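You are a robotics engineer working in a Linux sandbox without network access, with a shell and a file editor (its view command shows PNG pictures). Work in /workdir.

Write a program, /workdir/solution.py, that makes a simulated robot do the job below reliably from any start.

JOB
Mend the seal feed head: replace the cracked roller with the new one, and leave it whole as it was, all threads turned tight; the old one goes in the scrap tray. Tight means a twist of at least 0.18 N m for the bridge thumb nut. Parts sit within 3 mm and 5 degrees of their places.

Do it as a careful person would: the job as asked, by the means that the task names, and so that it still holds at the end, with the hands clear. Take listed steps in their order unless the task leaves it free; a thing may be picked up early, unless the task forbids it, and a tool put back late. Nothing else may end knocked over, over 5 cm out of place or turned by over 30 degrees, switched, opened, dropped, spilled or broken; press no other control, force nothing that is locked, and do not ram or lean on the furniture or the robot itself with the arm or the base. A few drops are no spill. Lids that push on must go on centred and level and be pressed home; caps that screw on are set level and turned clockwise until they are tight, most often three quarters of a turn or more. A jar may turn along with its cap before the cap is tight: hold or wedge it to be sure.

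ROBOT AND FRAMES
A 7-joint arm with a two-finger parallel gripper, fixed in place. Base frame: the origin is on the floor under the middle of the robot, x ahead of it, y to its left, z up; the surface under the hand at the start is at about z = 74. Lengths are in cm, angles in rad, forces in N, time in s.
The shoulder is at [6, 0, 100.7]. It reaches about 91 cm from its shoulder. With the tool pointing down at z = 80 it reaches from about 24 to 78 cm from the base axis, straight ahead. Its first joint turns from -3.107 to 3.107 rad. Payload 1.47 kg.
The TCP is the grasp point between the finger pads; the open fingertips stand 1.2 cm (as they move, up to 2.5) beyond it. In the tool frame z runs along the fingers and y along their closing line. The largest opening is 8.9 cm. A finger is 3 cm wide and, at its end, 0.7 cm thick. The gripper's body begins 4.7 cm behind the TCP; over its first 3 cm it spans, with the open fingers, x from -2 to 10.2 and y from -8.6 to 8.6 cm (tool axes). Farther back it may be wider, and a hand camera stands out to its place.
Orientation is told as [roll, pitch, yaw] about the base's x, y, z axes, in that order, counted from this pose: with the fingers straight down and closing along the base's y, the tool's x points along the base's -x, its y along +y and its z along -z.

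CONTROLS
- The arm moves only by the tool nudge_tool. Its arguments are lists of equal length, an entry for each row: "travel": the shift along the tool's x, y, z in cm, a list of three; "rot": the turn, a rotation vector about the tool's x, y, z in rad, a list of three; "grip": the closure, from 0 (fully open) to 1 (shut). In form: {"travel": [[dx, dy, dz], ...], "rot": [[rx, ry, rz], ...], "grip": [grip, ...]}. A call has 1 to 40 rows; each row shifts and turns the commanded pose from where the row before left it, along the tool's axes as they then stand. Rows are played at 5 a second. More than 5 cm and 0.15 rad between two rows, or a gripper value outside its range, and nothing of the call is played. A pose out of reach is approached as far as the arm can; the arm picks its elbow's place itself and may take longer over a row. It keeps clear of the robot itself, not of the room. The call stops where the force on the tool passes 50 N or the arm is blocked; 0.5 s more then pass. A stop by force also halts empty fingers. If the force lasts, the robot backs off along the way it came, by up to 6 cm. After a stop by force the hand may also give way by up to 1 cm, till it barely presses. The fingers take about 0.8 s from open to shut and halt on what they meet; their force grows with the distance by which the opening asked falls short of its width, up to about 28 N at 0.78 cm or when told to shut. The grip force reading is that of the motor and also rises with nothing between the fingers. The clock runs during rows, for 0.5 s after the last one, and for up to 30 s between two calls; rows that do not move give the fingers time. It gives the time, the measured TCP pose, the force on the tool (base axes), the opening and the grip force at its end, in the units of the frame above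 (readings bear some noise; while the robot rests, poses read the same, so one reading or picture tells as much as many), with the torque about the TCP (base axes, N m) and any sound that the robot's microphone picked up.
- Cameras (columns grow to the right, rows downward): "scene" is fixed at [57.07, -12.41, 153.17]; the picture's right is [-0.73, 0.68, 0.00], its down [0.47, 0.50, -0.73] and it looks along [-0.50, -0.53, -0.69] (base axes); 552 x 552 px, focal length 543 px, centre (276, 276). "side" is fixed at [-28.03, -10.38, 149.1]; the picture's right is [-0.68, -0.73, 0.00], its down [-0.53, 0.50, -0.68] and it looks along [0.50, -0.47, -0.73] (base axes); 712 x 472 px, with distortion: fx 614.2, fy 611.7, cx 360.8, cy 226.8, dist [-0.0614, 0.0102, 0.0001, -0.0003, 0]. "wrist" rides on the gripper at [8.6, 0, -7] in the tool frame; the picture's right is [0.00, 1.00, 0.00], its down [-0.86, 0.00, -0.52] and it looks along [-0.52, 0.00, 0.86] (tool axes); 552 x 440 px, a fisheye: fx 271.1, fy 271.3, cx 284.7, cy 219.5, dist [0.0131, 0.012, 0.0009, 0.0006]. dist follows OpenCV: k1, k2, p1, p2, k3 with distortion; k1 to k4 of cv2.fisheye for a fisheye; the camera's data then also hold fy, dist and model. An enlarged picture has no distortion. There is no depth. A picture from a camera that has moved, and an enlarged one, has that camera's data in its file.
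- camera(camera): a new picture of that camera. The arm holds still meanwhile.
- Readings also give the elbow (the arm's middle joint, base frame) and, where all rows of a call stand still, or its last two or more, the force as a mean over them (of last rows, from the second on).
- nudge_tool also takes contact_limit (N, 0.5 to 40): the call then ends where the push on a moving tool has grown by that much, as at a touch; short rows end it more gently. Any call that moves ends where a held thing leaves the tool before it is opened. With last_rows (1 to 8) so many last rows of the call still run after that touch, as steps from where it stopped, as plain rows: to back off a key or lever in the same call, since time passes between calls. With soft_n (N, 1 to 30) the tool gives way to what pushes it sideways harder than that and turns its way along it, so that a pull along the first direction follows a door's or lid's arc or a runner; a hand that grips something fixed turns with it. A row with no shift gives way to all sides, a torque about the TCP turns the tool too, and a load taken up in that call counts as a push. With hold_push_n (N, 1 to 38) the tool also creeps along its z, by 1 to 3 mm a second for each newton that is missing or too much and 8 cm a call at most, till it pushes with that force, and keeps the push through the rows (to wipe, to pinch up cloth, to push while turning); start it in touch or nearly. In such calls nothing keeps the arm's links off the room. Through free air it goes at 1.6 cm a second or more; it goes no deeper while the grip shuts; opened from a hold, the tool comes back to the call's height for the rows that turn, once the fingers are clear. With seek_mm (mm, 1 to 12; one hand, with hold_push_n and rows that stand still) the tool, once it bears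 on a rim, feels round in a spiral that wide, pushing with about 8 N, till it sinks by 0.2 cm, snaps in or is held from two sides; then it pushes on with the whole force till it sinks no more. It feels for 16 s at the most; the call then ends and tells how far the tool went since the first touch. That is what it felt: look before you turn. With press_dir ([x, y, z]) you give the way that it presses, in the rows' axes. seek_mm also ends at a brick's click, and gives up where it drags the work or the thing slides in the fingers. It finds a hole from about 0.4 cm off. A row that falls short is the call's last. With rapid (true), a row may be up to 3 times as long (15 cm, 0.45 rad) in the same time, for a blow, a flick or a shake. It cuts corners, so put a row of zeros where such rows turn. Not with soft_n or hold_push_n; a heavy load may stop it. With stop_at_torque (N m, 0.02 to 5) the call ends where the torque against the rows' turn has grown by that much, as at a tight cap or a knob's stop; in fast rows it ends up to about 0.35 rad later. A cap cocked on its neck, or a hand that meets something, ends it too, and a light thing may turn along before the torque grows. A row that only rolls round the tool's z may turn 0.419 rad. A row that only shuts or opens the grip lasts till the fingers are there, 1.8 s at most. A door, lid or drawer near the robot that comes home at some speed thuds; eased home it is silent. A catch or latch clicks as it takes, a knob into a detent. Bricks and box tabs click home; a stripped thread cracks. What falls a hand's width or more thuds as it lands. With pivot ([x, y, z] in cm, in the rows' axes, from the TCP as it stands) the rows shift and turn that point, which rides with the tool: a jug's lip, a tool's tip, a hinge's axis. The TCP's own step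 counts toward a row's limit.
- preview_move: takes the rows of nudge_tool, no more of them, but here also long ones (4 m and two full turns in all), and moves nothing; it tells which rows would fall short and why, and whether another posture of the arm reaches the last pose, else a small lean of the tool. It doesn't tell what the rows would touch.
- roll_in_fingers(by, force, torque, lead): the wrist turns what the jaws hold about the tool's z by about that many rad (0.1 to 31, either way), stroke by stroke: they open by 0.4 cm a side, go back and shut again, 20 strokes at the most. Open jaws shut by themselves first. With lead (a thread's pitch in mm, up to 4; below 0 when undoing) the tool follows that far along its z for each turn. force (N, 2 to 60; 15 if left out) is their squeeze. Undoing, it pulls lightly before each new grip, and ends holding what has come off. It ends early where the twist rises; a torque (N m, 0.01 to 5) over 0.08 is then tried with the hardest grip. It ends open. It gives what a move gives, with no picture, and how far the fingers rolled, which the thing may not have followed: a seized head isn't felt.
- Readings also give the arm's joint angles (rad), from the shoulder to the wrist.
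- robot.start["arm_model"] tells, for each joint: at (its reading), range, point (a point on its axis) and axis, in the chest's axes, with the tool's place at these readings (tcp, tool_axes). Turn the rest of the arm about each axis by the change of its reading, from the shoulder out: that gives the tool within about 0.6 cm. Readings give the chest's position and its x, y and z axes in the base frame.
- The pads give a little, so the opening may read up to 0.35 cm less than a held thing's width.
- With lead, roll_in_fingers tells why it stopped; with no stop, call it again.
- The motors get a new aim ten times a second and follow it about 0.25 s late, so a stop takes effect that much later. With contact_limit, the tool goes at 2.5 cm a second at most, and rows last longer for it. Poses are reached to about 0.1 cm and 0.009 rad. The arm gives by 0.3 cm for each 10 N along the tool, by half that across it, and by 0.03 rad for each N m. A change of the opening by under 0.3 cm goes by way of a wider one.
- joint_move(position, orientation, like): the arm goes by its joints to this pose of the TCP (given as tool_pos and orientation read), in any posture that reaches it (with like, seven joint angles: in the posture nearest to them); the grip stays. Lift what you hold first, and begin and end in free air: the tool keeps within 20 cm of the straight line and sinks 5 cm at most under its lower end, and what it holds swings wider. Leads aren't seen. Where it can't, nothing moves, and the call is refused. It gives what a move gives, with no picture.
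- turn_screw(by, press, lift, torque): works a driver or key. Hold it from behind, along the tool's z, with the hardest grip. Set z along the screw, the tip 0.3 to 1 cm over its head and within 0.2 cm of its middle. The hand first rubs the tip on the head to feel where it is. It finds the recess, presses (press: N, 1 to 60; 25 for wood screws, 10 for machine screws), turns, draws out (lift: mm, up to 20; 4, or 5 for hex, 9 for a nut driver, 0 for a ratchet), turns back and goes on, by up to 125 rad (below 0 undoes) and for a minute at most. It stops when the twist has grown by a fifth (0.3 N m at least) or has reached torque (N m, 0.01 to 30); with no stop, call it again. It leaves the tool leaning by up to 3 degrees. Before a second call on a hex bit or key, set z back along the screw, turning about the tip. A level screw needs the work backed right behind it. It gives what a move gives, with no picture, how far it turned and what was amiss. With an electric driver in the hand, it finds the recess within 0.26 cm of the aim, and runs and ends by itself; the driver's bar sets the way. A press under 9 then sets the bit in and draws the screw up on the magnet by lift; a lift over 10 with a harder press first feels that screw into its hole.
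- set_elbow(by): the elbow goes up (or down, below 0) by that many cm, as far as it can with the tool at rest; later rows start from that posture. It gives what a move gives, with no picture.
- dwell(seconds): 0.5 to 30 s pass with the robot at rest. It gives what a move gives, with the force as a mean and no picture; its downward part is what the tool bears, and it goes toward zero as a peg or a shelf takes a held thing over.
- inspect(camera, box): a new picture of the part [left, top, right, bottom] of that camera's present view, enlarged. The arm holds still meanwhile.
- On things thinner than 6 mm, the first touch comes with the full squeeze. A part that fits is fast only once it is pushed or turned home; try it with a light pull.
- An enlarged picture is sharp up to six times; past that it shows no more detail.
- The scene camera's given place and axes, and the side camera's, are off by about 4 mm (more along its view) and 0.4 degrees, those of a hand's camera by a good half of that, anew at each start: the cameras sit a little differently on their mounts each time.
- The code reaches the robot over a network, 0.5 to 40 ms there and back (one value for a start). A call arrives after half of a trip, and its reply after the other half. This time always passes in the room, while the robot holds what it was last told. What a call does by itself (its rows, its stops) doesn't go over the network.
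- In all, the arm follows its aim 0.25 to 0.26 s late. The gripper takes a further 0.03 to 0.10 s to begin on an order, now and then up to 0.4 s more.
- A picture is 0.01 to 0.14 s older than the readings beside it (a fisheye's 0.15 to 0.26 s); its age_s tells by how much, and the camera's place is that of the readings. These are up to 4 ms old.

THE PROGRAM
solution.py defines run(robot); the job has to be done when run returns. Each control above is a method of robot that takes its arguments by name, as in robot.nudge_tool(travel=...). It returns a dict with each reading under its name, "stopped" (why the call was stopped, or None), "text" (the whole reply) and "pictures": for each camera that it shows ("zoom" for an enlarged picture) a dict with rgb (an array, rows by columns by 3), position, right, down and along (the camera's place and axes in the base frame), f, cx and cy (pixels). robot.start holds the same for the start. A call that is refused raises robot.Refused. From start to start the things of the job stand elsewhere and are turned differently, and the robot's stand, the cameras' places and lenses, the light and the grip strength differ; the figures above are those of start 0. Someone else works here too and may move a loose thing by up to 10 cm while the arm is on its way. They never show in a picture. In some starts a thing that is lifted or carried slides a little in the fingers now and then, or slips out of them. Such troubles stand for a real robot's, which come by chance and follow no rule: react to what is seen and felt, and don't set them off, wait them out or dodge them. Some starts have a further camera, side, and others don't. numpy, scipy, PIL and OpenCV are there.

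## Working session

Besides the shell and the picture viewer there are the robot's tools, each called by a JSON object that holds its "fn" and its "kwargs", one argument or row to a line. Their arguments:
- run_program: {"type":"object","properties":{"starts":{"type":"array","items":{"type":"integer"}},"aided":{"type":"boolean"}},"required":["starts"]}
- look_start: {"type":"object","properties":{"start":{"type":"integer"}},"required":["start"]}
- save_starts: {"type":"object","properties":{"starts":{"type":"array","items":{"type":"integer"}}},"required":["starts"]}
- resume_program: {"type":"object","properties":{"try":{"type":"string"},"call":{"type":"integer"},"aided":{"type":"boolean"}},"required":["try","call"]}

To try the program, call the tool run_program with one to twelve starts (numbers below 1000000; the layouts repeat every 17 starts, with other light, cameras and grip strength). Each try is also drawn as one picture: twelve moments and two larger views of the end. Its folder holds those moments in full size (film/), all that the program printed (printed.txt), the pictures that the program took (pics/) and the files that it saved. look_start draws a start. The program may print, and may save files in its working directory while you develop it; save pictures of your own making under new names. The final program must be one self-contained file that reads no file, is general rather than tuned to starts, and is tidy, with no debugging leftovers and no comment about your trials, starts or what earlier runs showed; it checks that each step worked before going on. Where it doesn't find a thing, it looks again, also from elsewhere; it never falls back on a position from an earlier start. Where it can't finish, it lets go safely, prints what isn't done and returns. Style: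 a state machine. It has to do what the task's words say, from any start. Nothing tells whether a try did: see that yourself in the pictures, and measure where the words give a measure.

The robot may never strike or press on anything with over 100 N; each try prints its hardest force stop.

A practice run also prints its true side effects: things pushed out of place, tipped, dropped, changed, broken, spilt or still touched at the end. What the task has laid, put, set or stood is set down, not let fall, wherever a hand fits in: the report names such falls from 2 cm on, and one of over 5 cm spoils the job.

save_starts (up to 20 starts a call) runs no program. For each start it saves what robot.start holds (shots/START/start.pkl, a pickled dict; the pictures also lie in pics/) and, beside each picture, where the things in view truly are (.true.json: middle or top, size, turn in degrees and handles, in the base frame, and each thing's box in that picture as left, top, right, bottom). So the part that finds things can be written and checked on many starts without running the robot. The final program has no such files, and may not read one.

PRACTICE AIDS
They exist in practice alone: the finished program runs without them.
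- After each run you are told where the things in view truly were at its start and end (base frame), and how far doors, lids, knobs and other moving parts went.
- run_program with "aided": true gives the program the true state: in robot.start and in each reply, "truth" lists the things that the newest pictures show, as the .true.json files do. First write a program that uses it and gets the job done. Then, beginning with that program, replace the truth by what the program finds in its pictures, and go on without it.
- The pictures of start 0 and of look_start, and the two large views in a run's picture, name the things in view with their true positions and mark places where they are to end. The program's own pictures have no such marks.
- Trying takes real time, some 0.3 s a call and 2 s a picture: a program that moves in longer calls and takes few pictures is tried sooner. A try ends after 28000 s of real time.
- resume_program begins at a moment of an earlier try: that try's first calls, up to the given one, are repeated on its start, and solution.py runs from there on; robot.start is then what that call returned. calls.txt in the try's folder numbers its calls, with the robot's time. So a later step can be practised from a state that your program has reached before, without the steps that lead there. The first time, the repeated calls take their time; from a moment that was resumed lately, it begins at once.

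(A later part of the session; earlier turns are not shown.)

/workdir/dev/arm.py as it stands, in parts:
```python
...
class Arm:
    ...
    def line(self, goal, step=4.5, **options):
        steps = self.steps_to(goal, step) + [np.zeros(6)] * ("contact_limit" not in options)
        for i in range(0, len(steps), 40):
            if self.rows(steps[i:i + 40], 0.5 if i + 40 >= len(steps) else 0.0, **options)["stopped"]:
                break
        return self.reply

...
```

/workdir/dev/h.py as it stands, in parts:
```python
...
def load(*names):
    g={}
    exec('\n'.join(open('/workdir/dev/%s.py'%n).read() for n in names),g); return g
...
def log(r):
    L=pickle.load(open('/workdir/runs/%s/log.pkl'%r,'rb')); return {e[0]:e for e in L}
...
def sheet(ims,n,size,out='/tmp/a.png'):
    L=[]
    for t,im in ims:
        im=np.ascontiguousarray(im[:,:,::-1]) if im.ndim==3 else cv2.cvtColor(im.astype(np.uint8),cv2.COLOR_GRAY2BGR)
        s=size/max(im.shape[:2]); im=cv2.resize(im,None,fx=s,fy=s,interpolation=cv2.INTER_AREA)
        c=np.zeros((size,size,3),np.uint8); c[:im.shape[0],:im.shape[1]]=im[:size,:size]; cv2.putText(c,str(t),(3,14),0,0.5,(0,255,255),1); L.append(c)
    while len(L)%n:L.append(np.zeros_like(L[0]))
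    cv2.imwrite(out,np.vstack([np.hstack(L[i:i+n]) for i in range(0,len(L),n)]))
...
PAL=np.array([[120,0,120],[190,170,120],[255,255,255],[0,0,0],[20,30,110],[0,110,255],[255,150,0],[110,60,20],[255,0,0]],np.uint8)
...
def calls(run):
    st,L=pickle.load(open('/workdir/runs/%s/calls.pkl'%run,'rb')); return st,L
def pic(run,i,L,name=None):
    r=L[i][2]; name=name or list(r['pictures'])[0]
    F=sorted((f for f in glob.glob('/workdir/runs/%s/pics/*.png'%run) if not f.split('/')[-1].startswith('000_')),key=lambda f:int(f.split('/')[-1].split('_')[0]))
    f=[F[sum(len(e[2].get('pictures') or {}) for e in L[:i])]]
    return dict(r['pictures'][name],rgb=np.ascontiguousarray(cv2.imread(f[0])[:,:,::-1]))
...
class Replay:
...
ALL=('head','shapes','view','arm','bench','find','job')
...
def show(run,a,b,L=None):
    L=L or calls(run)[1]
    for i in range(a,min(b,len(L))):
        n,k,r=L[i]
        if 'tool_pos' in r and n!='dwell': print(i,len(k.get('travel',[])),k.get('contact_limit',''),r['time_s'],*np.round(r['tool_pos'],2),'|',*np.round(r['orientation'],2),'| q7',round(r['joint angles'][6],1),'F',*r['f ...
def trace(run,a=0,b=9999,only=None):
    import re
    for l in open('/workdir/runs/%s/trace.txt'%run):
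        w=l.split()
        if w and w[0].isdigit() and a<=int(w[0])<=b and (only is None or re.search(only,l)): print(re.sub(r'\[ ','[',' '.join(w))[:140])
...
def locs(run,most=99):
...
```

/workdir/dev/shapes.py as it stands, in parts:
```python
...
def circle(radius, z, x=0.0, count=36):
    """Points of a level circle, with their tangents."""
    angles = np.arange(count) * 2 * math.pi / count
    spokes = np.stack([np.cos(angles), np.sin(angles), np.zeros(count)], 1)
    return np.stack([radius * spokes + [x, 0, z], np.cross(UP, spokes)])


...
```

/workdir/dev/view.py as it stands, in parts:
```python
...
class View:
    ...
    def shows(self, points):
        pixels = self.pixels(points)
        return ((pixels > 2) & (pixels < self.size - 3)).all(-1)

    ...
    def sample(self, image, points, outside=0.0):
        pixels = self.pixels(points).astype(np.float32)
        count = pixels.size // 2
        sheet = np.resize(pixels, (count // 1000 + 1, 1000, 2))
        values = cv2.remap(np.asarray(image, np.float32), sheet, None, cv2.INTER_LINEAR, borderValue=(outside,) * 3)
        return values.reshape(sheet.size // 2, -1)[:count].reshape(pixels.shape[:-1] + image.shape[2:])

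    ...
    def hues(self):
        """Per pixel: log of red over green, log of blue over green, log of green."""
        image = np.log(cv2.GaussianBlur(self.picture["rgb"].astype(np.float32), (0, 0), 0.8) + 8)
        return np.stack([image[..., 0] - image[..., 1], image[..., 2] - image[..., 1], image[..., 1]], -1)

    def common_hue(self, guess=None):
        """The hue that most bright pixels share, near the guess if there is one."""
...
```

View /tmp/a.png

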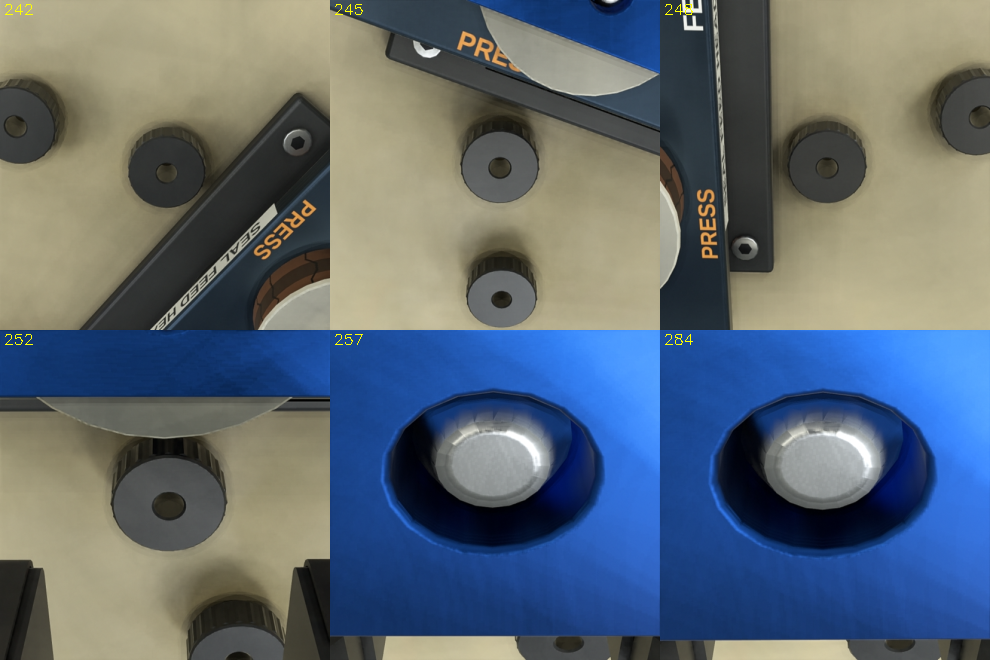

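```bash
cd /workdir/dev; python3 -c "
from h import *
for s in (1,2,3,4,5,6,9): locs('015_start%d'%s,14)
r='015_start5'
st,L=calls(r)
ims=[(i,pic(r,i,L)['rgb']) for i in range(474,487) if L[i][0] in('inspect',)]
r='015_start1'
st,L=calls(r)
ims+=[(i,pic(r,i,L)['rgb']) for i in range(440,452) if L[i][0] in('inspect',)]
sheet(ims,3,330)
"
```

```text
015_start1
167 DROP second [-7.7  1.3 12.4]
   184 second tilt 90/0 err 53.58 z 0.8 cov 0.00 sc 0.00
   193 second tilt 90/0 err 51.38 z 0.8 cov 0.00 sc 0.00
   207 second tilt 89/90 err 0.07 z 1.2 cov 0.70 sc 0.57
   247 second tilt 0/0 err 0.07 z 0.8 cov 0.72 sc 0.56
285 DROP bridge [ 9.  12.4 12.2]
   302 bridge tilt 0/0 err 0.06 z 0.5 cov 0.55 sc 0.55
439 DROP flange [ 7.1 -0.1 11.9]
   451 flange tilt 16/180 err 0.22 z 0.6 cov 0.86 sc 0.28
   465 flange tilt 180/180 err 0.04 z 0.6 cov 0.95 sc 0.68
   504 flange tilt 0/0 err 0.06 z 0.6 cov 0.87 sc 0.56
015_start2
181 DROP second [ 8.5  8.2 12.4]
   198 second tilt 0/0 err 0.05 z 0.8 cov 0.74 sc 0.57
283 DROP cracked [-17.5   9.6  13. ]
   300 cracked tilt 0/180 err 0.09 z 1.2 cov 0.93 sc 0.49
344 DROP new [ 1.   2.3 12.9]
   356 new tilt 88/180 err 18.68 z 1.2 cov -0.72 sc 0.38
   370 new tilt 0/180 err 0.07 z 1.2 cov 0.61 sc 0.56
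439 DROP flange [-14.8  -3.4  12.3]
   456 flange tilt 0/0 err 0.10 z 0.6 cov 0.86 sc 0.60
505 DROP bridge [-0.2 19.8 12.3]
   522 bridge tilt 0/0 err 0.09 z 0.5 cov 0.72 sc 0.58
015_start3
194 DROP second [-7.7  2.  12.3]
   211 second tilt 113/0 err 40.24 z 0.8 cov 0.00 sc 0.00
   220 second tilt 135/0 err 42.71 z 0.8 cov 0.00 sc 0.00
   234 second tilt 31/0 err 37.86 z 0.8 cov 0.84 sc 0.13
   243 second tilt 110/0 err 41.45 z 0.8 cov 0.78 sc 0.38
   257 second tilt 84/0 err 53.17 z 0.8 cov 0.90 sc 0.18
   267 second tilt 139/0 err 49.42 z 0.8 cov 0.98 sc 0.27
   281 second tilt 47/0 err 47.03 z 0.8 cov 0.97 sc 0.21
   290 second tilt 48/0 err 43.34 z 0.8 cov 0.80 sc 0.22
   306 second tilt 67/0 err 19.23 z 0.8 cov 0.00 sc 0.00
   315 second tilt 105/0 err 14.63 z 0.8 cov -0.79 sc 0.40
   330 second tilt 89/0 err 51.19 z 0.8 cov 0.92 sc 0.28
   341 second tilt 52/0 err 49.55 z 0.8 cov 0.94 sc 0.44
   355 second tilt 98/0 err 56.76 z 0.8 cov 0.20 sc 0.27
015_start4
225 DROP bridge [ 3.1  3.9 12.4]
   242 bridge tilt 0/0 err 0.12 z 0.5 cov 0.64 sc 0.58
304 DROP cracked [-9.9  0.1 13.1]
   321 cracked tilt 90/90 err 0.12 z 2.9 cov 0.70 sc 0.51
015_start5
108 DROP first [ 2.9  7.5 12.4]
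   125 first tilt 180/180 err 0.13 z 0.8 cov 0.74 sc 0.54
   144 first tilt 180/180 err 0.13 z 0.8 cov 0.75 sc 0.54
   180 first tilt 0/0 err 0.06 z 0.8 cov 0.74 sc 0.57
309 DROP bridge [ 0.6  4.4 12.1]
   326 bridge tilt 0/180 err 0.07 z 0.5 cov 0.73 sc 0.57
371 DROP flange [12.9  6.2 12.2]
   388 flange tilt 0/0 err 0.14 z 0.6 cov 0.89 sc 0.62
460 DROP new [-1.   0.5 13. ]
   472 new tilt 89/0 err 14.57 z 1.2 cov -0.65 sc 0.65
   486 new tilt 46/0 err 0.08 z 1.2 cov 0.66 sc 0.25
   525 new tilt 90/0 err 14.29 z 1.2 cov -0.71 sc 0.68
   539 new tilt 0/0 err 0.11 z 1.2 cov 0.57 sc 0.55
   648 first tilt 90/90 err 0.05 z 1.2 cov 0.60 sc 0.58
015_start6
176 DROP second [ 2.8  8.  12.4]
   193 second tilt 139/137 err 0.05 z 1.4 cov 0.81 sc 0.52
   232 second tilt 53/52 err 0.05 z 1.1 cov 0.85 sc 0.57
274 DROP bridge [-4.1 10.6 12.4]
   291 bridge tilt 0/180 err 0.03 z 0.5 cov 0.68 sc 0.59
354 DROP cracked [-9.1  3.3 12.9]
   371 cracked tilt 0/0 err 0.09 z 1.2 cov 0.86 sc 0.58
015_start9
101 DROP first [ 1.2 10.  12.4]
   118 first tilt 0/0 err 0.08 z 0.8 cov 0.74 sc 0.54
238 DROP bridge [ 3.4 17.5 12.1]
   255 bridge tilt 0/0 err 0.06 z 0.5 cov 0.71 sc 0.54
298 DROP flange [ 9.7  4.2 12.1]
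   315 flange tilt 162/163 err 0.07 z 0.9 cov 0.92 sc 0.72
   354 flange tilt 180/180 err 0.05 z 0.6 cov 0.89 sc 0.71
   398 flange tilt 0/0 err 0.06 z 0.6 cov 0.87 sc 0.55
   515 flange tilt 0/0 err 0.08 z 0.6 cov 0.60 sc 0.59
   544 flange tilt 0/0 err 0.08 z 0.6 cov 0.49 sc 0.60
   572 flange tilt 0/0 err 0.08 z 0.6 cov 0.46 sc 0.59
   600 flange tilt 0/0 err 0.01 z 0.6 cov 0.51 sc 0.57
   631 flange tilt 0/0 err 0.04 z 0.6 cov 0.80 sc 0.58
```

View /tmp/a.png

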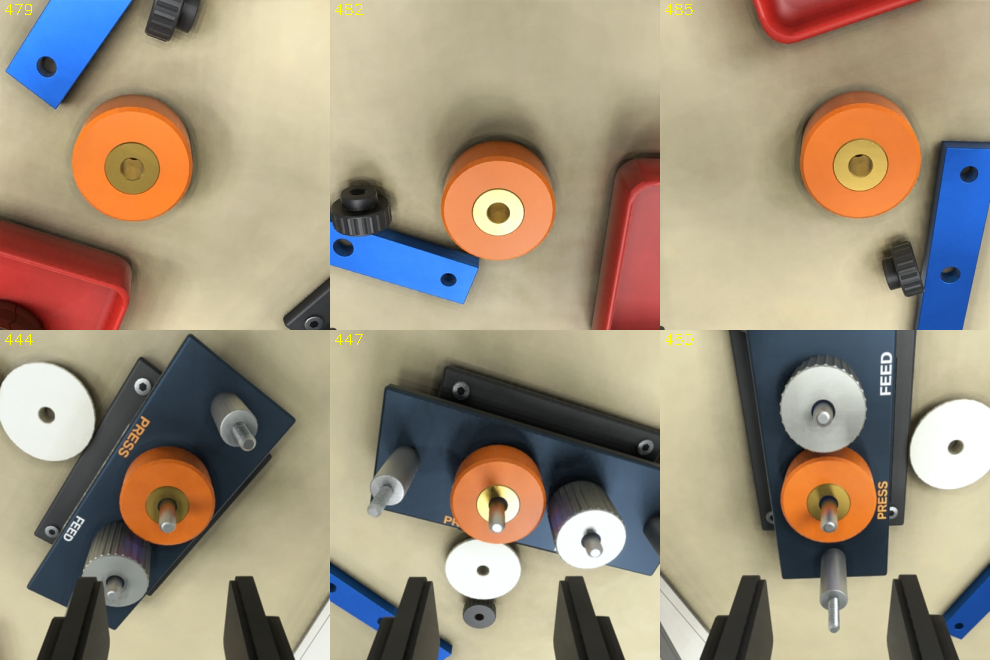

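```bash
cd /workdir/dev; for r in ../runs/0*; do n=$(grep -c "left the tool" $r/calls.txt 2>/dev/null); d=$(grep -c DROP $r/trace.txt 2>/dev/null); echo -n "$(basename $r):$n/${d:-0} "; done; echo; grep -h "left the tool" ../runs/00*/calls.txt ../runs/01[0-4]*/calls.txt | head -20; head -5 ../runs/014_start0/calls.txt
cat > t_loc.py <<'E'
from h import *
import sys
def grab(run,stop):
    g=load(*ALL,'wrap','drop'); R=Replay(run,stop); 
    return g,R
E
python3 - <<'E'
from h import *
g=load(*ALL)
r='015_start5'; st,L=calls(r)
hue=g['View'](st['pictures']['wrist']).common_hue(g['View'](st['pictures']['scene']).common_hue())
for i in range(470,479):
    if L[i][0]=='camera' and 'wrist' in L[i][2]['pictures']: hue=g['View'](pic(r,i,L)).common_hue(hue)
ims=[]
for i in (479,482,485):
    v=g['View'](pic(r,i,L),table_hue=hue); ims.append((i,PAL[v.labels])); print(hue, v.hues[v.size[1]//2-60,v.size[0]//2-60])
sheet(ims,3,330)
E
```

```text
002_start4:0/0 003_start4:0/0 004_start4:0/0 005_start4:0/0 006_start4:0/0 007_start12:0/0 007_start5:0/0 007_start7:0/0 008_start0:0/0 008_start1:0/0 008_start10:0/0 008_start11:0/0 008_start12:0/0 008_start13:0/0 008_start15:0/0 008_start16:0/0 008_start2:0/0 008_start3:0/0 008_start6:0/0 008_start8:0/0 009_start0:0/0 010_start0:0/0 011_start0:0/0 012_start0:0/0 012_start7:0/0 012_start8:0/0 013_start0:0/0 013_start8:0/0 014_start0:0/0 014_start12:0/0 014_start7:0/0 014_start8:0/0 015_start1:0/3 015_start2:0/5 015_start3:0/1 015_start4:0/2 015_start5:0/4 015_start6:0/3 015_start7:0/2 015_start9:0/3 
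1 1.4 s nudge_tool
2 6.0 s joint_move
3 7.5 s nudge_tool
4 8.5 s dwell
5 8.5 s camera
[ 0.051 -0.176] [ 0.546 -0.729  5.025]
[ 0.051 -0.176] [ 0.077 -0.216  4.835]
[ 0.051 -0.176] [ 0.075 -0.228  4.977]
```

View /tmp/a.png

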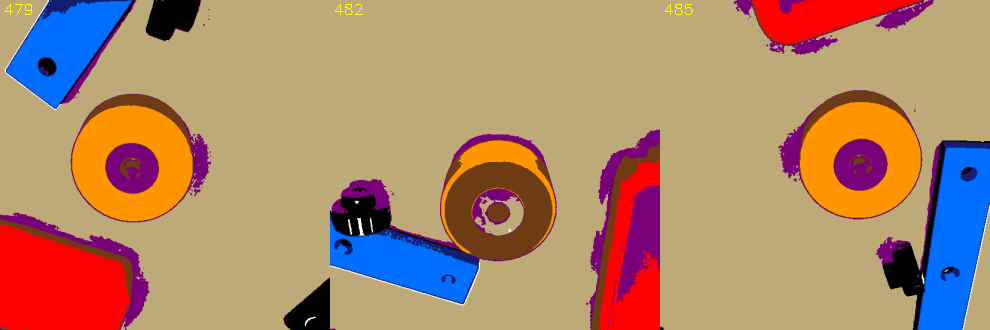

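```bash
cd /workdir/dev; grep -i -c "slip\|lost" ../runs/0*/printed.txt | grep -v ":0"; cat > /tmp/st.py <<'E'
import sys; sys.path.insert(0,'/workdir/dev')
from h import *
from multiprocessing import Pool
def one(r):
    g=load(*ALL); st,L=calls(r); V=g['View']; out=[]
    hue=V(st['pictures']['wrist']).common_hue(V(st['pictures']['scene']).common_hue())
    F=sorted((f for f in glob.glob('/workdir/runs/%s/pics/*.png'%r) if not f.split('/')[-1].startswith('000_')),key=lambda f:int(f.split('/')[-1].split('_')[0])); k=0
    for i,(n,_,rep) in enumerate(L):
        for name,p in (rep.get('pictures') or {}).items():
            f=F[k]; k+=1
            if name not in('wrist','zoom'): continue
            p=dict(p,rgb=np.ascontiguousarray(cv2.imread(f)[:,:,::-1]))
            if name=='wrist': hue=V(p).common_hue(hue)
            v=V(p,table_hue=hue)
            cast=np.clip(hue-[0.05,-0.215],-0.07,0.07); H=v.hues-[*cast,0]
            off=v.hues[...,:2]-hue; tb=(np.abs(off[...,0])<0.075)&(np.abs(off[...,1])<0.07)
            H[...,2]-=np.median(H[...,2][tb]) if tb.mean()>0.03 else math.log(160)
            for t in rep.get('truth',[]):
                if t['name'] in('new roller','cracked roller') and 'centre' in t and t['centre'][2]<75.8 and t['tilt']%180<3:
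                    pts=np.array(t['centre'])+g['circle'](1.75,1.2,count=12)[0]
                    if v.shows(pts).all() and v.origin[2]>92:
                        out.append((t['name'][0]=='n',*np.median(v.sample(H,pts),0)))
    return out
R=[r.split('/')[-1] for r in glob.glob('/workdir/runs/01[45]_*')]
with Pool(6) as p: D=np.array(sum(p.map(one,R),[]))
np.save('/tmp/D.npy',D)
import matplotlib
E
nproc; python3 /tmp/st.py 2>&1 | tail -1; python3 - <<'E'
import numpy as np,cv2
D=np.load('/tmp/D.npy'); print(len(D))
im=np.full((500,1000,3),255,np.uint8)
for n,r,b,l in D:
    c=(0,140,255) if n else (20,60,110)
    cv2.circle(im,(int(r*400+50),int(50-b*300)),2,c,-1); cv2.circle(im,(int(r*400+550),int(120-l*220)),2,c,-1)
for x in (0.2,0.36,0.68): cv2.line(im,(int(x*400+50),0),(int(x*400+50),500),(200,200,200)); cv2.line(im,(int(x*400+550),0),(int(x*400+550),500),(200,200,200))
for y in (-0.2,-0.52): cv2.line(im,(0,int(50-y*300)),(500,int(50-y*300)),(200,200,200))
for y in (0,-0.4,-0.8): cv2.line(im,(500,int(120-y*220)),(1000,int(120-y*220)),(200,200,200))
cv2.imwrite('/tmp/a.png',im)
E
```

```text
../runs/007_start5/printed.txt:1
../runs/013_start8/printed.txt:1
../runs/014_start8/printed.txt:1
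../runs/015_start1/printed.txt:3
../runs/015_start2/printed.txt:5
../runs/015_start3/printed.txt:1
../runs/015_start4/printed.txt:2
../runs/015_start5/printed.txt:4
../runs/015_start6/printed.txt:3
../runs/015_start7/printed.txt:2
../runs/015_start9/printed.txt:4
2
ModuleNotFoundError: No module named 'matplotlib'
215
```

View /tmp/a.png

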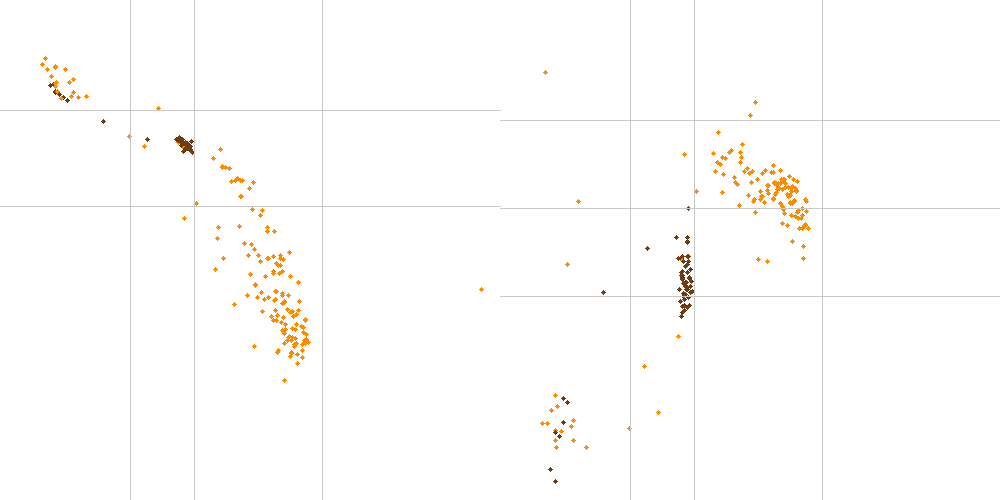

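```bash
cd /workdir/dev; cat ../runs/007_start5/printed.txt | grep -i -B1 -A1 "slip\|lost" | head; python3 -c "
from h import *
for r in ('013_start8','014_start8'):
    st,L=calls(r)
    for l in open('/workdir/runs/%s/trace.txt'%r):
        if 'slipped' in l:
            i=int(l.split()[0]); print(l.strip()); show(r,i-6,i+1,L)
"; cat ../runs/014_start7/printed.txt
```

```text
roll 624.6 [65.01, 12.19, 85.04] [0.003, 0.002, 2.1] [-0.8, -0.1, -1.4] [0.01, 0.01, 0.0] 1.26 0.2  {'fingers rolled': 12.008, 'strokes': 5}
roll 650.2 [64.96, 12.21, 85.05] [0.005, -0.009, 3.056] [0.7, -0.6, 0.5] [0.01, 0.0, -0.02] 1.26 0.2 it turns too hard, or the strokes slip, at about 0.20 N m {'fingers rolled': 1.972, 'strokes': 4}
hold 651.2 [64.96, 12.21, 85.05] [0.005, -0.009, 3.056] [-0.4, 0.8, -0.1] [0.01, 0.01, 0.01] 0.58 27.7  
330 RECOVER cracked roller 585.1 cpu 209 the cracked roller slipped out of the fingers
325 4  576.0 68.2 35.33 88.64 | 0.0 -0.15 -0.52 | q7 -1.9 F -0.2 1.0 -1.2 o 4.99 
326 3  577.2 66.96 34.56 88.66 | 0.0 0.0 -0.52 | q7 -2.0 F -0.9 0.6 -1.1 o 4.99 
327 19  581.5 60.04 -16.93 88.72 | 0.0 -0.0 -1.58 | q7 -1.8 F 1.0 0.2 -1.9 o 4.99 
328 2  582.4 60.01 -16.8 88.67 | 0.0 -0.14 -1.57 | q7 -1.7 F -0.4 -1.0 0.1 o 4.99 
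329 21 5 585.1 59.97 -16.71 83.86 | -0.0 -0.14 -1.57 | q7 -1.6 F 0.4 0.2 -0.9 o 0.0 row 12: the held thing left the tool; the
330 1  586.5 60.03 -16.76 83.91 | -0.0 -0.14 -1.57 | q7 -1.6 F 0.2 0.2 0.4 o 6.46 
312 RECOVER bridge 480.0 cpu 44 the bridge slipped out of the fingers
306 1  472.6 68.04 -19.07 76.7 | 0.0 0.0 -1.57 | q7 -1.8 F 0.4 0.9 0.3 o 2.42 
307 6 15 474.4 68.06 -19.06 79.62 | 0.0 0.0 -1.57 | q7 -1.8 F 0.1 -0.2 -2.0 o 2.42 
310 4  478.1 68.1 -19.01 88.43 | 0.0 0.0 -1.57 | q7 -1.8 F 0.1 -0.1 -0.5 o 2.42 
311 10  480.0 69.36 -3.22 88.53 | 0.0 0.0 -1.56 | q7 -1.5 F -0.2 1.7 0.0 o 0.01 row 8: the held thing left the tool; the 
312 1  481.1 69.35 -3.73 88.49 | 0.0 -0.0 -1.57 | q7 -1.5 F -0.2 1.3 0.1 o 3.88 
grasp: the fingers met something over the new roller
park: the hand met something on its way down
park: the hand met something on its way down
park: the hand met something on its way down
Not done: fit the new roller, fit the flange, fit the bridge, fit the first nut, fit the second nut.
END goals left 5 t 622.2 calls 334 cpu 133
```

```bash
cd /workdir/dev; grep -h "cal " ../runs/01[45]*/trace.txt | tr -s ' ' | cut -c1-130; python3 -c "
from h import *
trace('015_start4',0,60,only='RECOV|MEAS|SURV|leaf')
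trace('015_start5',125,132); trace('015_start5',648,660); trace('015_start9',315,325)
"
```

```text
 27 cal [-0.214 -0.253 0.356 -0. -0.001 0.001] [ 19.952 -59.952 73.99 ] -3.141 0.011
 27 cal [-0.174 0.016 0.103 0.002 -0.002 0.004] [69.97 4.995 73.99 ] 1.567 0.019
 26 cal [-0.176 -0.051 -0.431 0. -0.001 0.001] [ 24.993 -64.942 73.99 ] -3.138 0.008
 27 cal [-0.094 -0.223 -0.122 0.001 0. -0.002] [70.01 4.962 73.99 ] 1.57 0.016
 27 cal [ 0.104 -0.128 0.099 0.002 0.001 0.002] [65.015 15.032 73.98 ] 1.573 0.015
 27 cal [-0.098 -0.141 -0.097 0. -0.001 0.001] [64.97 20.013 73.99 ] 1.568 0.012
 27 cal [ 0.036 -0.147 -0.121 0.001 0. -0.001] [64.949 25.061 74. ] 1.574 0.007
 27 cal [ 0.982 -0.383 1.695 -0.09 -0.014 0.14 ] [64.703 4.003 73.99 ] 1.091 1.307
 59 cal [ 0.148 0.035 0.041 0. -0. -0.003] [ 6.5017e+01 -8.0000e-03 7.4010e+01] 1.572 0.018
 27 cal [-0.111 0.103 0.62 0. -0. 0.001] [65.025 19.972 73.97 ] 1.571 0.011
 27 cal [-0.019 -0.074 0.099 0.001 -0.001 0.001] [ 30.001 -59.955 73.97 ] 3.14 0.01
 26 cal [-0.161 -0.059 -0.438 -0.001 -0.002 0.002] [ 25.001 -64.945 73.99 ] -3.14 0.012
 26 cal [-0.088 -0.203 -0.04 0.001 -0. -0.001] [64.966 20.032 73.99 ] 1.573 0.013
0 SURVEY None 0.0 cpu 1
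5 find_leaflet [86.794 -9.363 74. ] -1.453
5 MEASURE None 6.3 cpu 2
27 RECOVER None 39.0 cpu 4 the views of the bridge disagree
27 SURVEY None 39.0 cpu 4
37 find_leaflet [86.851 -7.554 74. ] -1.478
37 MEASURE None 50.6 cpu 6
125 locate [45.827 13.262 74.674] [0.002 -0.015 -1. ] 0.738 0.538
125 GRASP first nut 186.3 cpu 36
129 region [45.827 13.262 74.674] 0.6
129 edges 2 0.4 [45.823 13.304 74.674] d [-0.004 0.042 0. ] up -1.000 0.442
129 edges 2 0.4 [45.823 13.304 74.674] d [-0.004 0.042 0. ] up -1.000 0.442
129 edges 2 0.8 [46.034 12.919 74.674] d [0.211 -0.385 0. ] up 1.000 0.452
129 RECOVER first nut 217.0 cpu 37 the first nut isn't where it was
129 SEARCH first nut 217.0 cpu 37
648 locate [45.729 21.29 75.166] [-0.843 -0.538 0.005] 0.597 0.58
648 GRASP first nut 1179.5 cpu 401
653 region [45.929 21.49 75.166] 0.346
653 edges 2 0.4 [45.731 21.32 75.166] d [0.002 0.03 0. ] up 0.005 0.66
653 edges 2 0.4 [45.731 21.32 75.166] d [-0.198 -0.17 0. ] up 0.005 0.66
653 edges 2 0.8 [45.604 21.29 75.166] d [-0.127 -0.03 0. ] up -0.005 0.339
315 locate [50.958 29.662 74.912] [0.269 -0.145 -0.952] 0.92 0.723
315 GRASP flange 528.2 cpu 156
319 region [50.858 29.662 74.912] 0.833
319 edges 2 0.4 [50.98 29.652 74.912] d [0.022 -0.01 0. ] up -0.952 0.654
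319 edges 2 0.4 [50.98 29.652 74.912] d [0.122 -0.01 0. ] up -0.952 0.654
319 edges 2 0.8 [50.992 29.633 74.912] d [0.012 -0.018 0. ] up 0.952 0.24
```

```bash
cd /workdir/dev; python3 -c "
from h import *
r='015_start4'
st,L=calls(r)
ims=[(i,pic(r,i,L)['rgb']) for i in range(0,28) if L[i][0] in('inspect',)]
ims+=[(4,pic(r,4,L)['rgb'])]
r='015_start5'
st,L=calls(r)
ims+=[(i,pic(r,i,L)['rgb']) for i in (128,147)]
sheet(ims,4,330)
show('015_start4',0,27)
"
```

```text
0 3  1.4 45.01 -10.68 109.96 | 0.0 0.0 0.0 | q7 2.8 F 0.2 0.3 -0.1 o 8.9 
1 0  3.8 55.98 -0.53 109.0 | -0.0 -0.0 1.6 | q7 1.5 F -0.6 -1.1 -0.2 o 8.9 
2 4  5.3 65.74 -0.75 104.87 | 0.0 -0.0 1.59 | q7 1.5 F 0.6 0.4 0.8 o 8.9 
5 23  12.6 65.02 0.27 89.62 | 0.0 -0.0 -1.56 | q7 -1.5 F -0.4 0.1 -0.3 o 0.0 
8 13 3 17.0 64.88 3.31 85.96 | 0.0 0.0 -2.53 | q7 -0.5 F -0.7 -0.2 0.0 o 0.0 
9 19 3 19.8 64.89 3.41 84.74 | 0.0 0.0 -2.52 | q7 -0.5 F 0.1 0.0 0.3 o 0.0 row 11: the force on the tool changed by 
10 2  20.7 64.78 3.41 88.52 | -0.0 0.0 -2.52 | q7 -0.5 F -0.1 0.6 -0.1 o 8.68 
11 20  25.2 67.73 5.4 89.41 | 0.0 -0.0 1.12 | q7 2.0 F -0.1 0.1 0.3 o 8.89 
15 11  29.4 62.02 1.38 89.43 | 0.0 0.0 2.47 | q7 0.7 F 0.1 -0.2 0.0 o 8.89 
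19 12  33.7 67.6 5.45 89.38 | 0.0 -0.01 -2.35 | q7 -0.7 F -0.1 1.0 0.0 o 8.89 
23 11  37.9 62.04 1.36 89.42 | 0.0 -0.0 -1.02 | q7 -2.0 F 0.4 0.1 -1.0 o 8.89 
```

View /tmp/a.png

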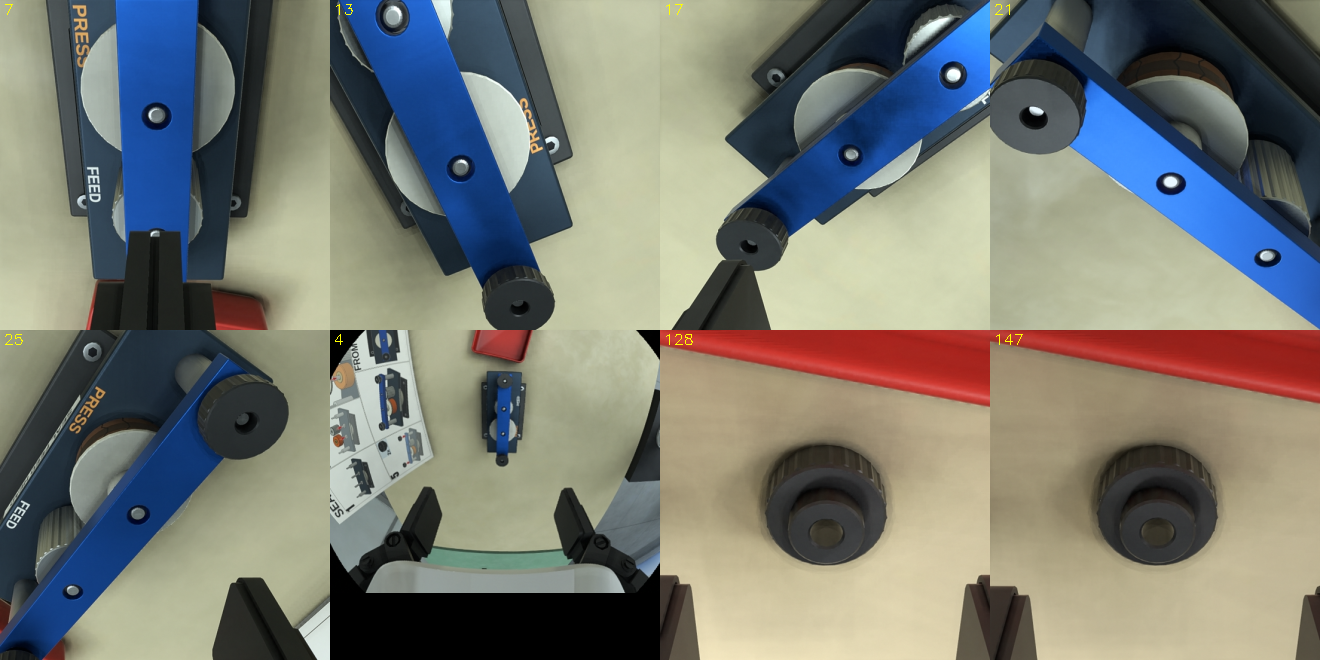

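```bash
cd /workdir/dev; python3 - <<'E'
import glob,re,numpy as np
rows={}
for f in sorted(glob.glob('/workdir/runs/01[45]_*/trace.txt')):
    T=[l for l in open(f)]; part=None
    for i,l in enumerate(T):
        w=l.split()
        if len(w)>2 and w[1].isupper() and w[1]!='DROP': part=w[2]
        if len(w)>3 and w[1]=='edges' and w[2]=='2' and w[3]=='0.8':
            a=max(float(T[i-k].split()[-1]) for k in (1,2)); up=float(T[i-1].split()[-2])
            if a>0.3: rows.setdefault(('nut' if part in('first','second') else part,round(up)),[]).append((a,float(w[-1])))
for k,v in rows.items():
    v=np.array(v); print(k,len(v),'score',np.round(np.percentile(v[:,0],[0,10,50]),2),'margin',np.round(np.percentile(v[:,0]-v[:,1],[0,10,50]),2))
E
```

```text
('nut', 1) 62 score [0.39 0.51 0.56] margin [0.04 0.29 0.35]
('flange', 1) 44 score [0.45 0.48 0.57] margin [0.05 0.12 0.19]
('nut', 0) 4 score [0.55 0.56 0.61] margin [0.2  0.2  0.26]
('flange', -1) 6 score [0.5  0.54 0.6 ] margin [0.21 0.24 0.34]
('nut', -1) 5 score [0.44 0.44 0.52] margin [-0.01 -0.    0.07]
```

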